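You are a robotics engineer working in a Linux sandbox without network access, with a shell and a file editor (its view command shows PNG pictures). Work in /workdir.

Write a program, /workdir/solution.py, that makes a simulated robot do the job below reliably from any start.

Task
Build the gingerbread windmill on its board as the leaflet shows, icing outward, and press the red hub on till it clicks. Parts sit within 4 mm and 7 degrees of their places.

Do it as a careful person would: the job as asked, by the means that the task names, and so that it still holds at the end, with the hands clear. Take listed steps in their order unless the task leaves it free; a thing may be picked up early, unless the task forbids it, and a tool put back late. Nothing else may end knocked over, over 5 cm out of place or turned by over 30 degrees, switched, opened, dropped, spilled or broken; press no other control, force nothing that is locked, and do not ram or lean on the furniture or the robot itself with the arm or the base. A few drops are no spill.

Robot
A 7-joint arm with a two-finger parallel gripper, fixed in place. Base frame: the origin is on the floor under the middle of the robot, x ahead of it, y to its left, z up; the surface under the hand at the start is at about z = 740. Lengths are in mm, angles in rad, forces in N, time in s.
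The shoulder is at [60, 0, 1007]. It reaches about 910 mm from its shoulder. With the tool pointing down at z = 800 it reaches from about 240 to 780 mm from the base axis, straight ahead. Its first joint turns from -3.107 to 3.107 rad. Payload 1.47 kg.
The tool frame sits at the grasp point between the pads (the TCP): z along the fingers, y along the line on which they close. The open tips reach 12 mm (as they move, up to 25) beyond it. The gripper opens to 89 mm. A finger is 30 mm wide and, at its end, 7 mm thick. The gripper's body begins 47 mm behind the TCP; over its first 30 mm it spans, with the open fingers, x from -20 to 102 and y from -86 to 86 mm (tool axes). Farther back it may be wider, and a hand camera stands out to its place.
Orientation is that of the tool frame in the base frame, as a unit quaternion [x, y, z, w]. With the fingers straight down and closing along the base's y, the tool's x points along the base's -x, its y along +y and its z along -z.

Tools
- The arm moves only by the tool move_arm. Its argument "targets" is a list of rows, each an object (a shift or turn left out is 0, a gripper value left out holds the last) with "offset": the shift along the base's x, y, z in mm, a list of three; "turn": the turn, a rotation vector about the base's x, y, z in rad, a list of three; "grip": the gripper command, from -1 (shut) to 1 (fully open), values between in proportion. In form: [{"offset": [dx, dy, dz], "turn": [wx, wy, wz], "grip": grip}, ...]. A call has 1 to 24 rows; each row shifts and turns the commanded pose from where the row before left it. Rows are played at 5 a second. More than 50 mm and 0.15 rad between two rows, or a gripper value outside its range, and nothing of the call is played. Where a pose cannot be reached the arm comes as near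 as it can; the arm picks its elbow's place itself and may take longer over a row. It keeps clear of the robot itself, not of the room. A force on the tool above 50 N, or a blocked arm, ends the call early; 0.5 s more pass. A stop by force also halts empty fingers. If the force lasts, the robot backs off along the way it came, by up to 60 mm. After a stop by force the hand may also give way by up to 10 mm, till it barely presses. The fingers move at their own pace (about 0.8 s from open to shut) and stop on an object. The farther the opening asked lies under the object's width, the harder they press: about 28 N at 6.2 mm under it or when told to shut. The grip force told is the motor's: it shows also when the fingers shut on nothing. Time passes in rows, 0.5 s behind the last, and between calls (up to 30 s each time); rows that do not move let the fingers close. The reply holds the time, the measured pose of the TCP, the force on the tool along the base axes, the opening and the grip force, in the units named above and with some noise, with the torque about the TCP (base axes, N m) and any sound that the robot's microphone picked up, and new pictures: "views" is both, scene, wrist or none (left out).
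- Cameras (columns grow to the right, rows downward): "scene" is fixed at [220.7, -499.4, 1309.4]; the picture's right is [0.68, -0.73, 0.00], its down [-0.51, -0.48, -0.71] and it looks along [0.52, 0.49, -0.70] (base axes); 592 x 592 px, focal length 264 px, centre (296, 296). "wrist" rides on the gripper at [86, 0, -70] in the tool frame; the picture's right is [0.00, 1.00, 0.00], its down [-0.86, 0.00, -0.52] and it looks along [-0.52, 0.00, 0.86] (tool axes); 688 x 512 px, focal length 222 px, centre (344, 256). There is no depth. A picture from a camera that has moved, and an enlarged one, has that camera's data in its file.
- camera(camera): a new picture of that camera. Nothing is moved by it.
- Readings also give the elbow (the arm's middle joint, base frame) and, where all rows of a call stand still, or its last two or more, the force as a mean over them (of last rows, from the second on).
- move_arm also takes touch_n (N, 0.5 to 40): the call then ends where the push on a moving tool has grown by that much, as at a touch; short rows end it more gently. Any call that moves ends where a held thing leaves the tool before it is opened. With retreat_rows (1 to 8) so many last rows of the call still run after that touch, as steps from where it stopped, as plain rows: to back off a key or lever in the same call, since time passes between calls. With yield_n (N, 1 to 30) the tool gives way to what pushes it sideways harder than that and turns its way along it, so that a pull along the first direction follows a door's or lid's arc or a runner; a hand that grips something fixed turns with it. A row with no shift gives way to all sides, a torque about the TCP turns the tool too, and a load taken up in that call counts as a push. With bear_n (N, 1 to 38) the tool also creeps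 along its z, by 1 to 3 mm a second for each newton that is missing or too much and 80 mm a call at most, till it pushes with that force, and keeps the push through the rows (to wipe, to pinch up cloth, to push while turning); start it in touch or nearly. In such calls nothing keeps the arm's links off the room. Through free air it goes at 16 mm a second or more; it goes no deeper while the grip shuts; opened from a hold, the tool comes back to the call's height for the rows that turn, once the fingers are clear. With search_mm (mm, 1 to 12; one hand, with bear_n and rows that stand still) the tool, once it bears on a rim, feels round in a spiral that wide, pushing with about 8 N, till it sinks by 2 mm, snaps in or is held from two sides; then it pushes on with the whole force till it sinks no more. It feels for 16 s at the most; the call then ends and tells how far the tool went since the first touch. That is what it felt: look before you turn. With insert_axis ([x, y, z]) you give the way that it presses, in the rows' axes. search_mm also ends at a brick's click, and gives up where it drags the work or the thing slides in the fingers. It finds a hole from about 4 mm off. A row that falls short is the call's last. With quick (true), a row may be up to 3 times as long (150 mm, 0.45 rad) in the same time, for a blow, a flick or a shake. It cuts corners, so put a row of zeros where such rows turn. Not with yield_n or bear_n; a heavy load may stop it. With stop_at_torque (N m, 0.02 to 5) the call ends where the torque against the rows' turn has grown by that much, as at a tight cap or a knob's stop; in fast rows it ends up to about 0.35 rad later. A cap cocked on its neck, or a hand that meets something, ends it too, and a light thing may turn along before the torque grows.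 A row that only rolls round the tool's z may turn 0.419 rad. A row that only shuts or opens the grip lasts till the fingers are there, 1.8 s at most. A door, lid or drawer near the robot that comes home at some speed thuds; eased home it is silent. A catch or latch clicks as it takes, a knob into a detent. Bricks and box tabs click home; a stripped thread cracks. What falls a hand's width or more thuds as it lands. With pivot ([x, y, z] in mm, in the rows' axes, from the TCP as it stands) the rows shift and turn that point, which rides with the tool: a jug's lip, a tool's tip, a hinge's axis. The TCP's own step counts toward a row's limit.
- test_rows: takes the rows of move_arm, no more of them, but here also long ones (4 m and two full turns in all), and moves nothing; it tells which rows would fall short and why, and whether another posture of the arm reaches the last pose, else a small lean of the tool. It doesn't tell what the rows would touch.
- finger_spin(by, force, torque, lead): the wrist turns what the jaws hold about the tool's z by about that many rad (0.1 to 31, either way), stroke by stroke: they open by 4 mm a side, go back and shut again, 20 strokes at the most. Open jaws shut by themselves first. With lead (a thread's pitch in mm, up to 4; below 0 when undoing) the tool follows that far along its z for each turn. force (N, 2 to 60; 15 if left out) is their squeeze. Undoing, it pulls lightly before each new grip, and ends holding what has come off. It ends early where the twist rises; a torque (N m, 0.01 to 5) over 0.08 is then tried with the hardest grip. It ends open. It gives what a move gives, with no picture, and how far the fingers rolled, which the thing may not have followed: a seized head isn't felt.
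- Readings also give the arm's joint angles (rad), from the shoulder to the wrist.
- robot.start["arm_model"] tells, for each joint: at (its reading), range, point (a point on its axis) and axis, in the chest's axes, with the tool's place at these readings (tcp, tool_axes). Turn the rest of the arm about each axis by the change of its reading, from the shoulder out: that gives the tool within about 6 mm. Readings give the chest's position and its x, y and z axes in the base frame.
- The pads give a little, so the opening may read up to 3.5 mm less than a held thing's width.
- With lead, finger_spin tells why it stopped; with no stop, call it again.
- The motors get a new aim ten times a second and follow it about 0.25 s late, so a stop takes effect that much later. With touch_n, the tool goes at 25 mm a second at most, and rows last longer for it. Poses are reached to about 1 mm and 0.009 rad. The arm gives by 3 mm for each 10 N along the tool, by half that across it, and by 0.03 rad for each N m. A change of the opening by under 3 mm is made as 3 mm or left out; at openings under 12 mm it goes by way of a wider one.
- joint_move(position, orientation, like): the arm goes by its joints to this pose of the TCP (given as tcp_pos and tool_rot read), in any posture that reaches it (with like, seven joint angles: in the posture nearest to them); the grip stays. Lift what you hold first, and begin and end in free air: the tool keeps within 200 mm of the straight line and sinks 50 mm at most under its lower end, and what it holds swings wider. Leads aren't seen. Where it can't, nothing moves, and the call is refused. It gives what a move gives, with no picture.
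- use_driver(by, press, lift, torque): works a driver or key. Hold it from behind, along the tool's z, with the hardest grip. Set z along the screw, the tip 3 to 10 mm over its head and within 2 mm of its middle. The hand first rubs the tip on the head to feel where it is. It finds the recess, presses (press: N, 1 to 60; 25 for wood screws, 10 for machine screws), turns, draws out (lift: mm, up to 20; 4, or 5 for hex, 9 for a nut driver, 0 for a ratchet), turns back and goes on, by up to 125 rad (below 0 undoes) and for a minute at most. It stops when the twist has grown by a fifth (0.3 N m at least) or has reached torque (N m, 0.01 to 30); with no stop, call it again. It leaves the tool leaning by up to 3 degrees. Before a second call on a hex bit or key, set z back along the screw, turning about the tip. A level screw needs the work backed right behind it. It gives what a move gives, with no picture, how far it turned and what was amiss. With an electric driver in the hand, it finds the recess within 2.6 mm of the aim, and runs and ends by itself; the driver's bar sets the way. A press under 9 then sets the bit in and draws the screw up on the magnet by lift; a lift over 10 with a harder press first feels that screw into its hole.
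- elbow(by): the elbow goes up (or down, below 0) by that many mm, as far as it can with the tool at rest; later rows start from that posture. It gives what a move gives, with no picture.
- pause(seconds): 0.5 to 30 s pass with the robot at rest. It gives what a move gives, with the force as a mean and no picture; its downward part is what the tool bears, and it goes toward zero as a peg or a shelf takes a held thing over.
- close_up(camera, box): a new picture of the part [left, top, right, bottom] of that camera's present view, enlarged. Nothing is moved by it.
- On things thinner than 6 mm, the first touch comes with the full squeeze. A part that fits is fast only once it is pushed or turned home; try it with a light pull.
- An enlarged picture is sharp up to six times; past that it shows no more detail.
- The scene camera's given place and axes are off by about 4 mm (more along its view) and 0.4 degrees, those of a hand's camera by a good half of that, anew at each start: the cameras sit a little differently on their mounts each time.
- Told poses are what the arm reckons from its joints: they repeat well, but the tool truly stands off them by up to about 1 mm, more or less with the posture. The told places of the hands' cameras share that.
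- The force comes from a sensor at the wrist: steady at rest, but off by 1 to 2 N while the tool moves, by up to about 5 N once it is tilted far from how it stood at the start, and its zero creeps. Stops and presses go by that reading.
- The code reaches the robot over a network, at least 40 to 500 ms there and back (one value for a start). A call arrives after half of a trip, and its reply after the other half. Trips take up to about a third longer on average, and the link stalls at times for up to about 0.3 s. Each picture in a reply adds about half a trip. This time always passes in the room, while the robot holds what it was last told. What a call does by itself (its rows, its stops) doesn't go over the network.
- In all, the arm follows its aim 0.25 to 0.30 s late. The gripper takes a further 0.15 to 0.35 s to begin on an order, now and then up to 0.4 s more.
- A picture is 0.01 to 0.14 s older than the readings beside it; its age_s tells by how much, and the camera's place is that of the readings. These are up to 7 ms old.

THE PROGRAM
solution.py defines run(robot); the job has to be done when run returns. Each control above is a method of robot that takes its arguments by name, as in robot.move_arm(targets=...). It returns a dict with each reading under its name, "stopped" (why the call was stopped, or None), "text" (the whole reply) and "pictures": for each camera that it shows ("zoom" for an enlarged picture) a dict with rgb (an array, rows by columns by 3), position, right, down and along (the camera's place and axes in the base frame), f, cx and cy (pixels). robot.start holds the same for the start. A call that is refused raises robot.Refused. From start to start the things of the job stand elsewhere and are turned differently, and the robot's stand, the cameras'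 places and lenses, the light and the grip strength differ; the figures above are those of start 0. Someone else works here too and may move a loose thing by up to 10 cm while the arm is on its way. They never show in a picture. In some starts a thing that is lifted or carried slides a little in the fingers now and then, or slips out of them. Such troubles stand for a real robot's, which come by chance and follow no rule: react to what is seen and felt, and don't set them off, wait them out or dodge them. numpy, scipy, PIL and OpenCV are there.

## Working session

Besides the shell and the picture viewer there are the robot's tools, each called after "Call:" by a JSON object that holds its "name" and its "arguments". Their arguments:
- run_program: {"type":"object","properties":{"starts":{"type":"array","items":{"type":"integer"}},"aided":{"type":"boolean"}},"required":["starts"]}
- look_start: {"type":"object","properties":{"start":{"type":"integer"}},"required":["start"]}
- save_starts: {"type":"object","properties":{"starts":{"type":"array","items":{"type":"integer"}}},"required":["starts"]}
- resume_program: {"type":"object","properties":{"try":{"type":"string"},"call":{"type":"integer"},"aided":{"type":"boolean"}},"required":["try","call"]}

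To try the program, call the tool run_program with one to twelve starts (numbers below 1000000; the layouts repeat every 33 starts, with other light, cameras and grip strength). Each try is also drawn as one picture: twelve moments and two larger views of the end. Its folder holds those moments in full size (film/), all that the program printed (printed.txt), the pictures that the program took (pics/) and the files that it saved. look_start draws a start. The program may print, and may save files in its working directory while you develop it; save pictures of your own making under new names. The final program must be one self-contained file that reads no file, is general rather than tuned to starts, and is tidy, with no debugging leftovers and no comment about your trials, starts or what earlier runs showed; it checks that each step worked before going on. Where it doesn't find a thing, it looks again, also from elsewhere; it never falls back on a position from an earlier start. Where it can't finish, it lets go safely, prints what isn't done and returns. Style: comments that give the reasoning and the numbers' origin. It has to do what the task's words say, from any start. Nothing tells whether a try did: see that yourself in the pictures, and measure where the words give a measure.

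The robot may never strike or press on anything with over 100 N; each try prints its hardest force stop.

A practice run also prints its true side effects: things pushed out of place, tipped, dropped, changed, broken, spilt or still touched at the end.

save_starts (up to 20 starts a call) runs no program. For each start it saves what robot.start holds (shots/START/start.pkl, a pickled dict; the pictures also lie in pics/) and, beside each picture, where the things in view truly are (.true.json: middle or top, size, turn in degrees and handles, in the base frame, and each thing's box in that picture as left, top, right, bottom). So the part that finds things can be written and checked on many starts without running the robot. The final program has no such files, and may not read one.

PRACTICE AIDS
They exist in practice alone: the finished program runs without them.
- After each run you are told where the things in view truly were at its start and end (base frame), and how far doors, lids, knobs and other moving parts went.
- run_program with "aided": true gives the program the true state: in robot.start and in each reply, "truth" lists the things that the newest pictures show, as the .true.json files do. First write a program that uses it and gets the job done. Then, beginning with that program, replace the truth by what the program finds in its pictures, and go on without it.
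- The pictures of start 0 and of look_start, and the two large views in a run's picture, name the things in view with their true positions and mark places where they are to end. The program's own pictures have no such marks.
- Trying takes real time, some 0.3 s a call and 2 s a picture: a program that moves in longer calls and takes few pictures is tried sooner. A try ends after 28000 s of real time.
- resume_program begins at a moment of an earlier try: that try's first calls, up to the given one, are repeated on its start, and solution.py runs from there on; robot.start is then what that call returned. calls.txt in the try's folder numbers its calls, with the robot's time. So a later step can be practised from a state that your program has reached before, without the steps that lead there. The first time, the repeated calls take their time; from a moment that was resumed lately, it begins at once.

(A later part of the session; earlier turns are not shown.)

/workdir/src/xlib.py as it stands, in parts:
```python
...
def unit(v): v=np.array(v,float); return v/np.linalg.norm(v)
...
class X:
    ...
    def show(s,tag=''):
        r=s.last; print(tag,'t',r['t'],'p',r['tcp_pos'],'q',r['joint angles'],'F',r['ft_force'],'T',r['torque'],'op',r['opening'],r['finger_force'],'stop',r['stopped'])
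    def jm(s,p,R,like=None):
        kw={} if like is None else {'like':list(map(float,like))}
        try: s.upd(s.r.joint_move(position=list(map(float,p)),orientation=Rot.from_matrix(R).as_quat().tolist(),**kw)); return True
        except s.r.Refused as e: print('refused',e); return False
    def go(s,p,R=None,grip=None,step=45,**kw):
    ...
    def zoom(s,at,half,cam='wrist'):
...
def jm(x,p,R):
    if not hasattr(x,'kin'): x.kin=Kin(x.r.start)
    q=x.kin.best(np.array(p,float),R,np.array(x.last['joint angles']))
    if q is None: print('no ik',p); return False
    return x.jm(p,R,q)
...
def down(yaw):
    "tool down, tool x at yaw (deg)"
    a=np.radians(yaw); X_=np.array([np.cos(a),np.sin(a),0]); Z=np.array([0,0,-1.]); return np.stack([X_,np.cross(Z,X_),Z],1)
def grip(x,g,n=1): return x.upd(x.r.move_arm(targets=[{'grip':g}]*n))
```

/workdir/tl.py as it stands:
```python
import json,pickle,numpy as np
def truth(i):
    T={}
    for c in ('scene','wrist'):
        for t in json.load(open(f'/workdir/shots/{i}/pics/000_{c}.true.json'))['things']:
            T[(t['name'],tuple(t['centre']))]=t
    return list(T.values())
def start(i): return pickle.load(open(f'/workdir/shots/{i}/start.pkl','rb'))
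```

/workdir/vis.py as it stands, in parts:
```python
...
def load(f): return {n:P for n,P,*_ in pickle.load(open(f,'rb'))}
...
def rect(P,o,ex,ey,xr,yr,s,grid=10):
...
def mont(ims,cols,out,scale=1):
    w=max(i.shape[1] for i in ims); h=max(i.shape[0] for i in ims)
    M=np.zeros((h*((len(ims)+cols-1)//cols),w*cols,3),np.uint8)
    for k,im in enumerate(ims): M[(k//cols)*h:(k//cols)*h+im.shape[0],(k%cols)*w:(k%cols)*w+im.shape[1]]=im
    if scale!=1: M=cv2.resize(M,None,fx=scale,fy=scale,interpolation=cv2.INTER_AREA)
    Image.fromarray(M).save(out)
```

View /workdir/v/a.png

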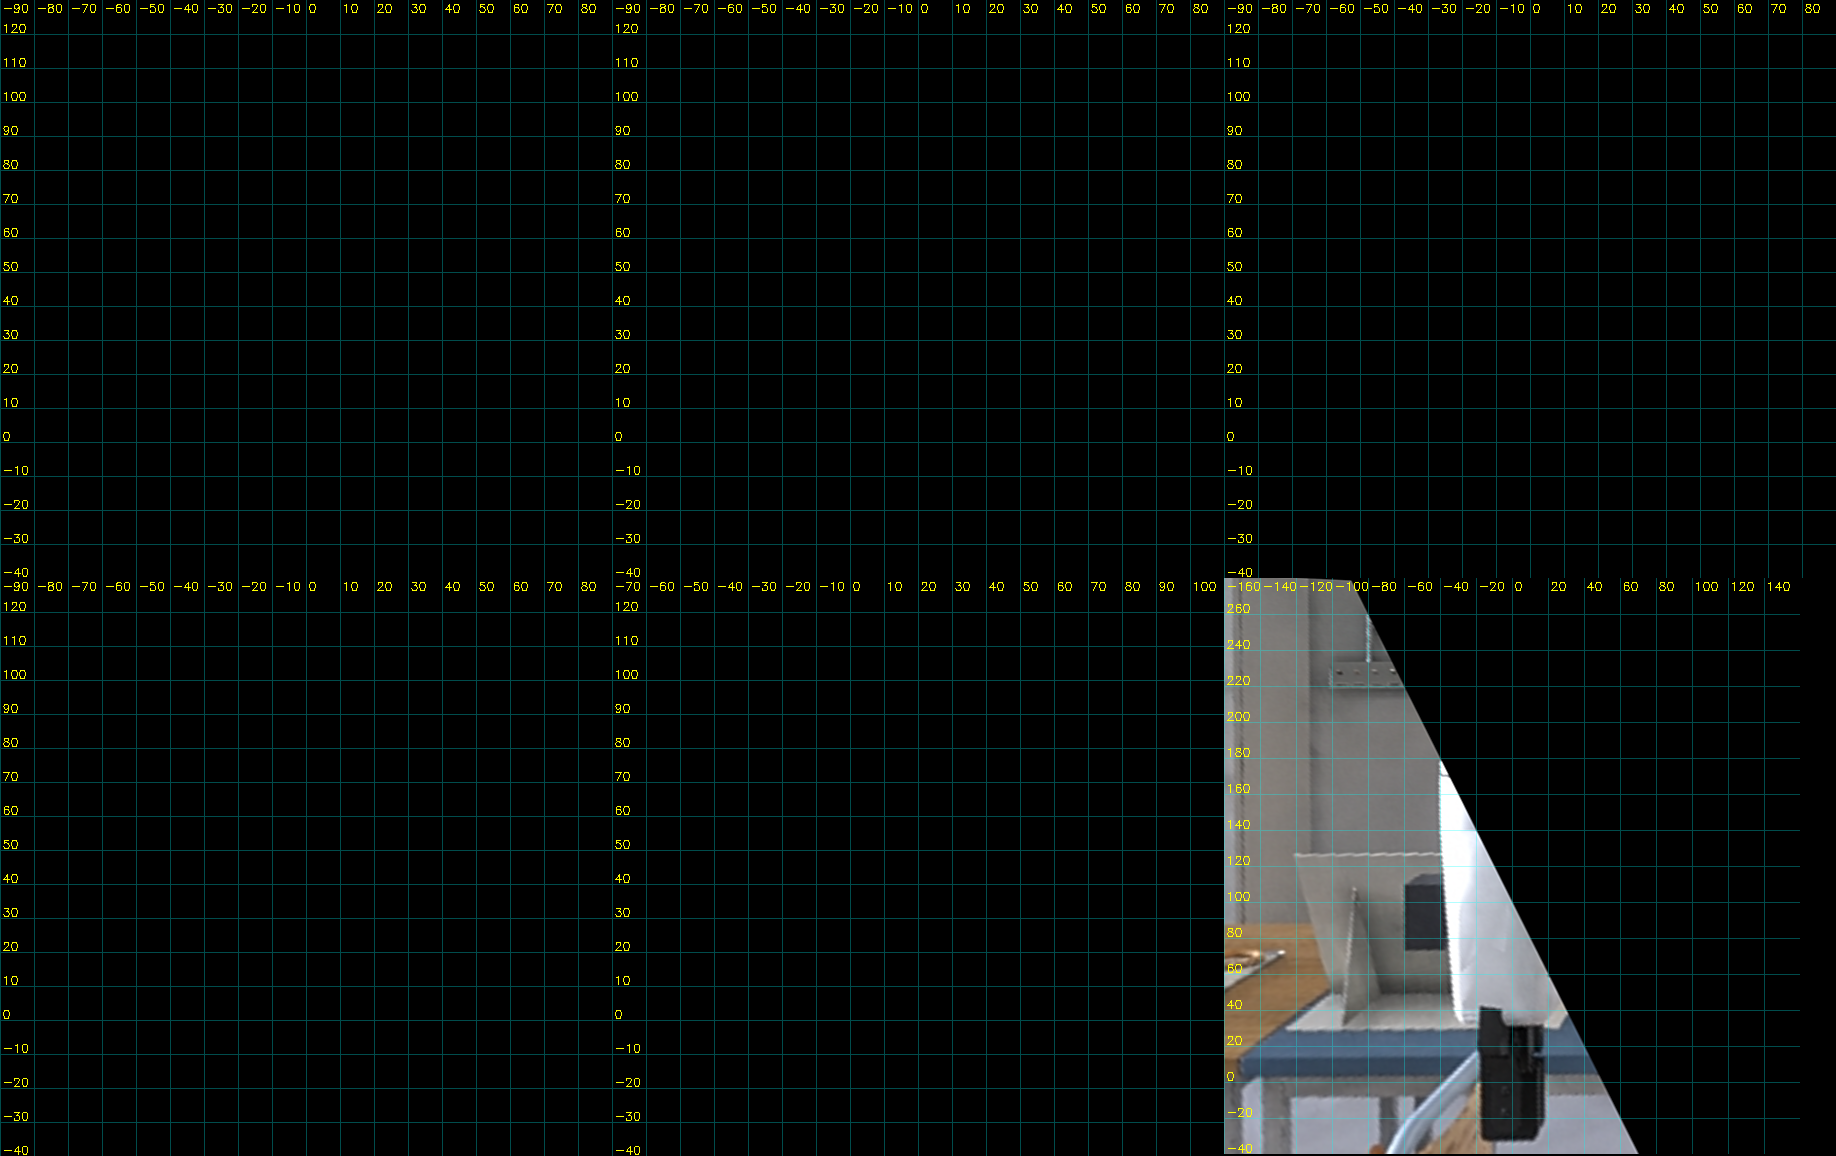

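```bash
cd /workdir; cat > src/e1.py <<'E'
def run(robot):
    x=X(robot)
    L=[]
    def shot(name,at,half,cam='wrist'):
        P=x.zoom(at,half,cam); L.append((name,dict(P),x.p.copy(),x.R.copy(),x.last['joint angles'],x.last['opening']))
    def full(name):
        P=robot.camera(camera='wrist')['pictures']['wrist']; L.append((name,dict(P),x.p.copy(),x.R.copy(),x.last['joint angles'],x.last['opening']))
    C=np.array(robot.start['pictures']['scene']['position'])
    S=np.array([400,-130,1080.]); v=unit(S+[0,0,20]-C); z=unit(np.array([0,0,-1.])+v*v[2])
    Rx=np.stack([v,np.cross(z,v),z],1); Ry=np.stack([np.cross(v,z),v,z],1)
    jm(x,S,Rx)
    for g in (1,0,-.55,-.84):
        grip(x,g,3); shot(f'gy{g}',S-z*50,100,'scene')
    shot('gybig',S-z*150,220,'scene')
    jm(x,S,Ry)
    shot('gx',S-z*50+x.R[:,0]*25,100,'scene'); shot('gxbig',S-z*150,220,'scene')
    parts={'wall':([473,494],100,65),'gable':([557,508],150,90)}
    for n,(c,h,half) in parts.items():
        G=np.array([c[0],c[1],748+h+5.])
        grip(x,-.4)
        if not jm(x,[400,400,1030],down(-90)): return
        x.go(G+[0,0,35],down(-90)); x.go(G,down(-90),step=10); x.show(n+' at')
        grip(x,-1,3)
        x.go(G+[0,0,30],step=10); x.go([c[0]-30,c[1]-30,748+h+115]); x.go([400,400,1080]); x.show('up')
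        full(n+'_hand'); shot(n+'_handz',x.p+[0,0,-25],75)
        S=np.array([500,-200,1150.])
        for yaw in (-47,133):
            jm(x,S,down(yaw))
            shot(f'{n}_{yaw}',S-[0,0,h/2+5],half,'scene')
        jm(x,[400,400,1080],down(-90)); x.go([c[0]-30,c[1]-30,748+h+115])
        x.go(G+[0,0,25],down(-90)); x.go(G+[0,0,-2],down(-90),step=5,touch_n=3)
        grip(x,-.4,2); x.go(G+[0,0,35],down(-90)); x.go([400,400,1030],down(-90))
    pickle.dump(L,open('L.pkl','wb'))
E
cat src/xlib.py src/e1.py > solution.py
```

```text
(no output)
```

Call:
{"name": "run_program", "arguments": {"starts": [0]}}

```text
start 0: the program ran to its end; ended at 98 s after 55 calls; force stops 0; side effects: none; picture: runs/008_start0/film.png
truly, at the start (base frame, mm): iced windmill board middle [455.0, 43.0, 750.0], turned 91.0 degrees; gingerbread wall middle [473.0, 494.0, 798.0], turned -90.0 degrees; gingerbread gable middle [557.0, 508.0, 823.0], turned -90.0 degrees; gingerbread roof middle [473.0, 344.0, 785.0], turned -90.0 degrees; forked gingerbread tree middle [387.0, 519.0, 784.0], turned -90.0 degrees; pointed gingerbread tree middle [388.0, 419.0, 794.0], turned -90.0 degrees; gingerbread fence middle [388.0, 319.0, 769.0], turned -90.0 degrees; marzipan sack middle [680.0, 412.0, 759.0], turned -41.0 degrees; gingerbread wall middle [610.0, -320.0, 798.0], turned -114.0 degrees; gingerbread gable middle [546.0, -461.0, 823.0], turned -114.0 degrees; gingerbread roof middle [469.0, -426.0, 785.0], turned -114.0 degrees; forked gingerbread tree middle [530.0, -290.0, 784.0], turned -114.0 degrees; pointed gingerbread tree middle [383.0, -410.0, 794.0], turned -114.0 degrees; gingerbread fence middle [314.0, -367.0, 769.0], turned -114.0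 degrees; marzipan sack middle [255.0, 220.0, 759.0], turned -117.0 degrees; gingerbread sail cross middle [558.0, 342.0, 822.0], turned -90.0 degrees
truly, at the end (base frame, mm): iced windmill board middle [455.0, 43.0, 750.0], turned 91.0 degrees; gingerbread wall middle [470.0, 494.0, 798.0], turned -90.0 degrees; gingerbread gable middle [502.0, 507.0, 810.0], turned -90.0 degrees; gingerbread roof middle [473.0, 344.0, 785.0], turned -90.0 degrees; forked gingerbread tree middle [387.0, 519.0, 784.0], turned -90.0 degrees; pointed gingerbread tree middle [388.0, 419.0, 794.0], turned -90.0 degrees; gingerbread fence middle [388.0, 319.0, 769.0], turned -90.0 degrees; marzipan sack middle [680.0, 412.0, 759.0], turned -41.0 degrees; gingerbread wall middle [610.0, -320.0, 798.0], turned -114.0 degrees; gingerbread gable middle [546.0, -461.0, 823.0], turned -114.0 degrees; gingerbread roof middle [469.0, -426.0, 785.0], turned -114.0 degrees; forked gingerbread tree middle [530.0, -290.0, 784.0], turned -114.0 degrees; pointed gingerbread tree middle [383.0, -410.0, 794.0], turned -114.0 degrees; gingerbread fence middle [314.0, -367.0, 769.0], turned -114.0 degrees; marzipan sack middle [255.0, 220.0, 759.0], turned -117.0 degrees; gingerbread sail cross middle [558.0, 342.0, 822.0], turned -90.0 degrees
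wall at t 25.7 p [472.8, 494.4, 853.6] q [0.855, 0.7, 0.026, 1.374, -0.01, 1.061, 2.45] F [-0.2, 0.2, -0.3] T [-0.01, -0.04, -0.01] op 26.3 0.1 stop None
up t 32.2 p [400.1, 399.2, 1079.4] q [0.841, 0.157, 0.024, 1.529, 0.003, 1.449, 2.435] F [-0.1, -0.5, -0.5] T [0.07, -0.02, 0.0] op 6.7 27.9 stop None
gable at t 64.0 p [555.8, 507.5, 903.0] q [0.799, 1.129, -0.007, 0.48, 0.007, 1.529, 2.372] F [-0.3, 0.1, -0.2] T [-0.02, -0.04, 0.0] op 26.6 0.1 stop None
up t 70.6 p [400.1, 399.7, 1081.1] q [0.866, 0.159, 0.002, 1.522, -0.005, 1.454, 2.445] F [-0.4, 0.0, -0.9] T [0.01, -0.07, -0.01] op 5.9 27.8 stop None
```

```bash
cd /workdir; python3 - <<'E'
from vis import *
A=pickle.load(open('runs/008_start0/L.pkl','rb')); D={a[0]:a for a in A}
ims=[]
for k in ('gy1','gy0','gy-0.55','gy-0.84'):
    n,P,p,R,q,op=D[k]; ims.append(rect(P,p,R[:,1],-R[:,2],(-90,90),(-40,130),3.4))
n,P,p,R,q,op=D['gx']; ims.append(rect(P,p,R[:,0],-R[:,2],(-70,110),(-40,130),3.4))
n,P,p,R,q,op=D['gxbig']; ims.append(rect(P,p,R[:,0],-R[:,2],(-160,160),(-40,280),1.8,20))
mont(ims,3,'v/a.png')
E
```

```text
(no output)
```

View /workdir/v/a.png

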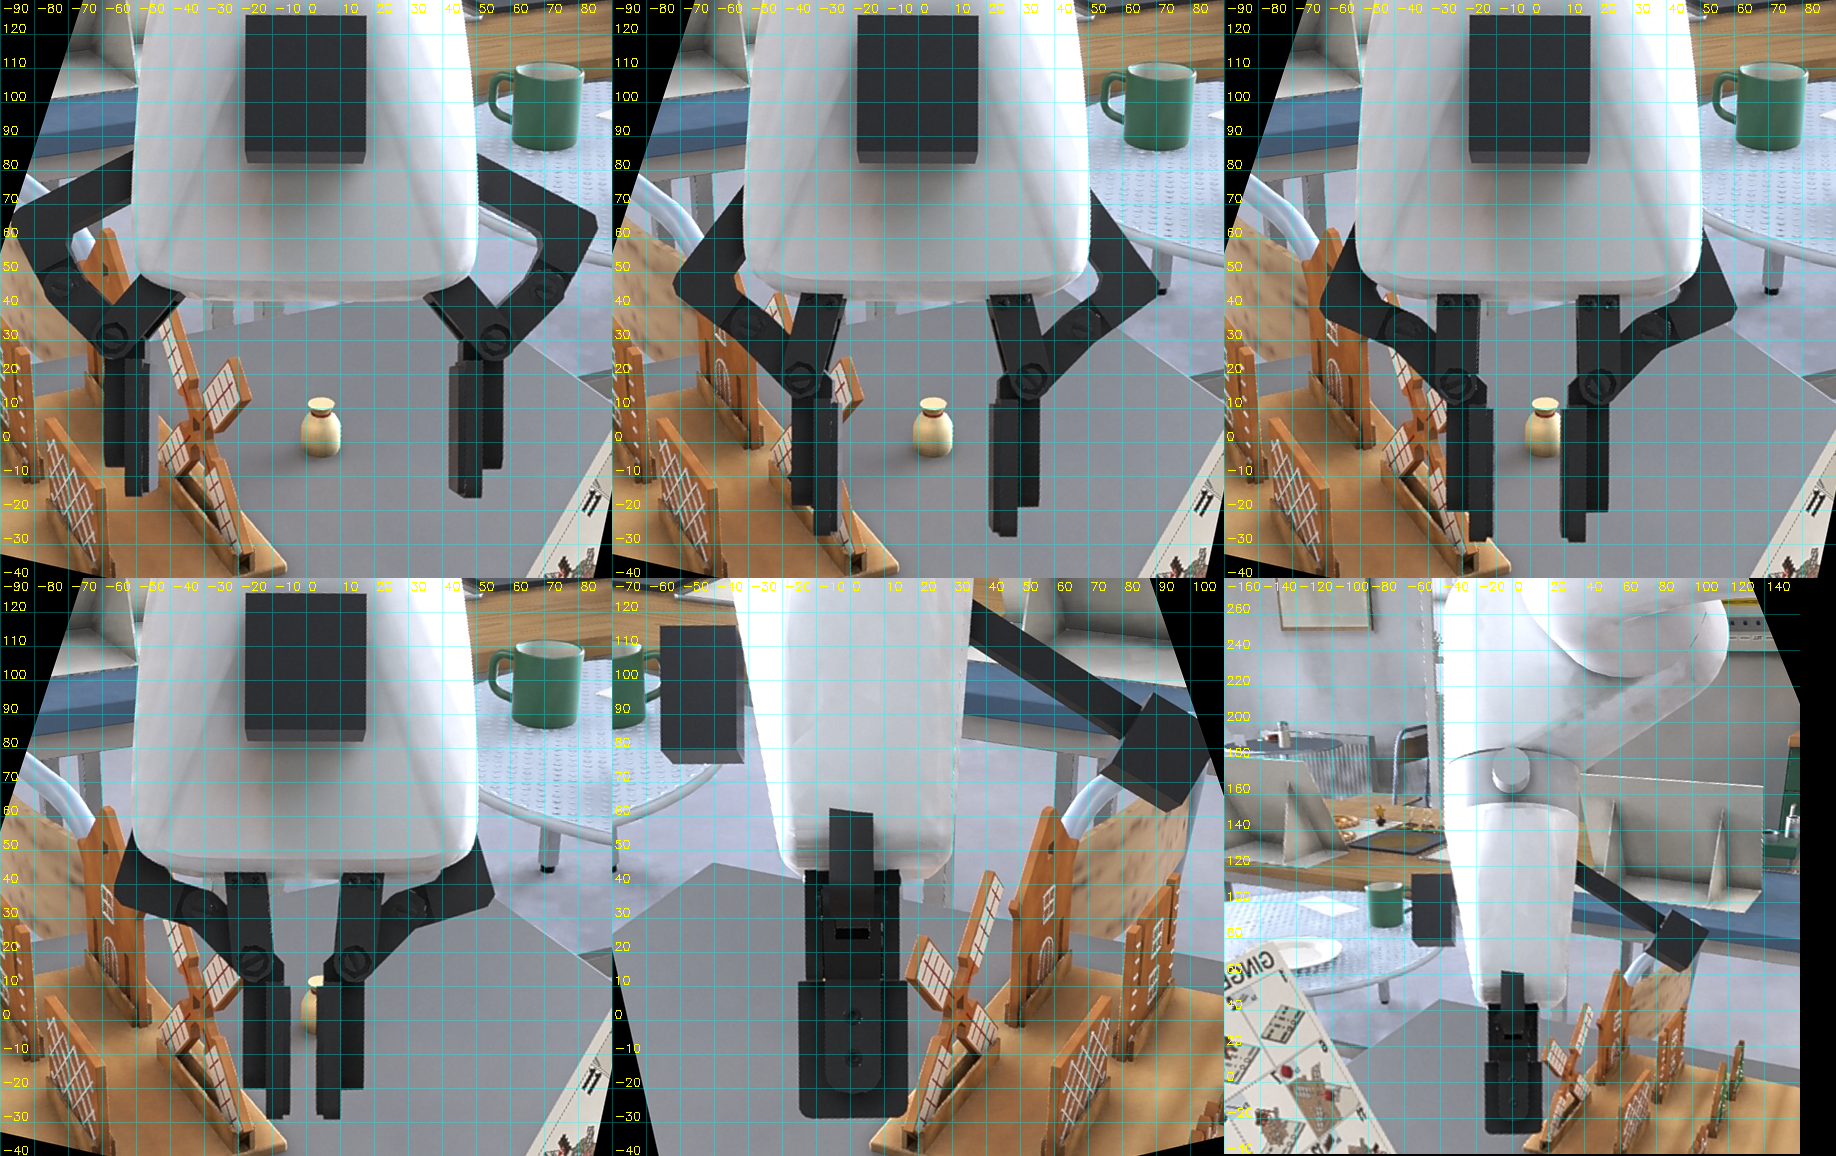

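```bash
cd /workdir
python3 - <<'E'
from vis import *
D={a[0]:a for a in pickle.load(open('runs/007_start0/L.pkl','rb'))}
D.update({a[0]:a for a in pickle.load(open('runs/008_start0/L.pkl','rb'))})
def r(k,w,h,s,x0=0):
    n,P,p,R,q,op=D[k]; sg=np.sign((P['position']-p)@R[:,1])
    return rect(P,p+R[:,1]*3.5*sg+R[:,2]*(h+5)+R[:,0]*x0,R[:,0],-R[:,2],(-w,w),(-10,h+5),s)
mont([r('gable_-47',75,150,6),r('gable_133',75,150,6)],2,'v/a.png')
mont([r('fork_-47',38,72,5.5),r('fork_133',38,72,5.5),r('point_-47',38,92,5),r('point_133',38,92,5),r('fence_-47',38,43,5.5),r('fence_133',38,43,5.5),r('roof_-47',55,74,3.8),r('sail_133',80,140,2.6,55)],4,'v/b.png')
mont([D[k][1]['rgb'] for k in ('wall_hand','gable_hand','sail_hand','wall_handz','gable_handz','point_handz')],3,'v/c.png',.85)
E
```

```text
(no output)
```

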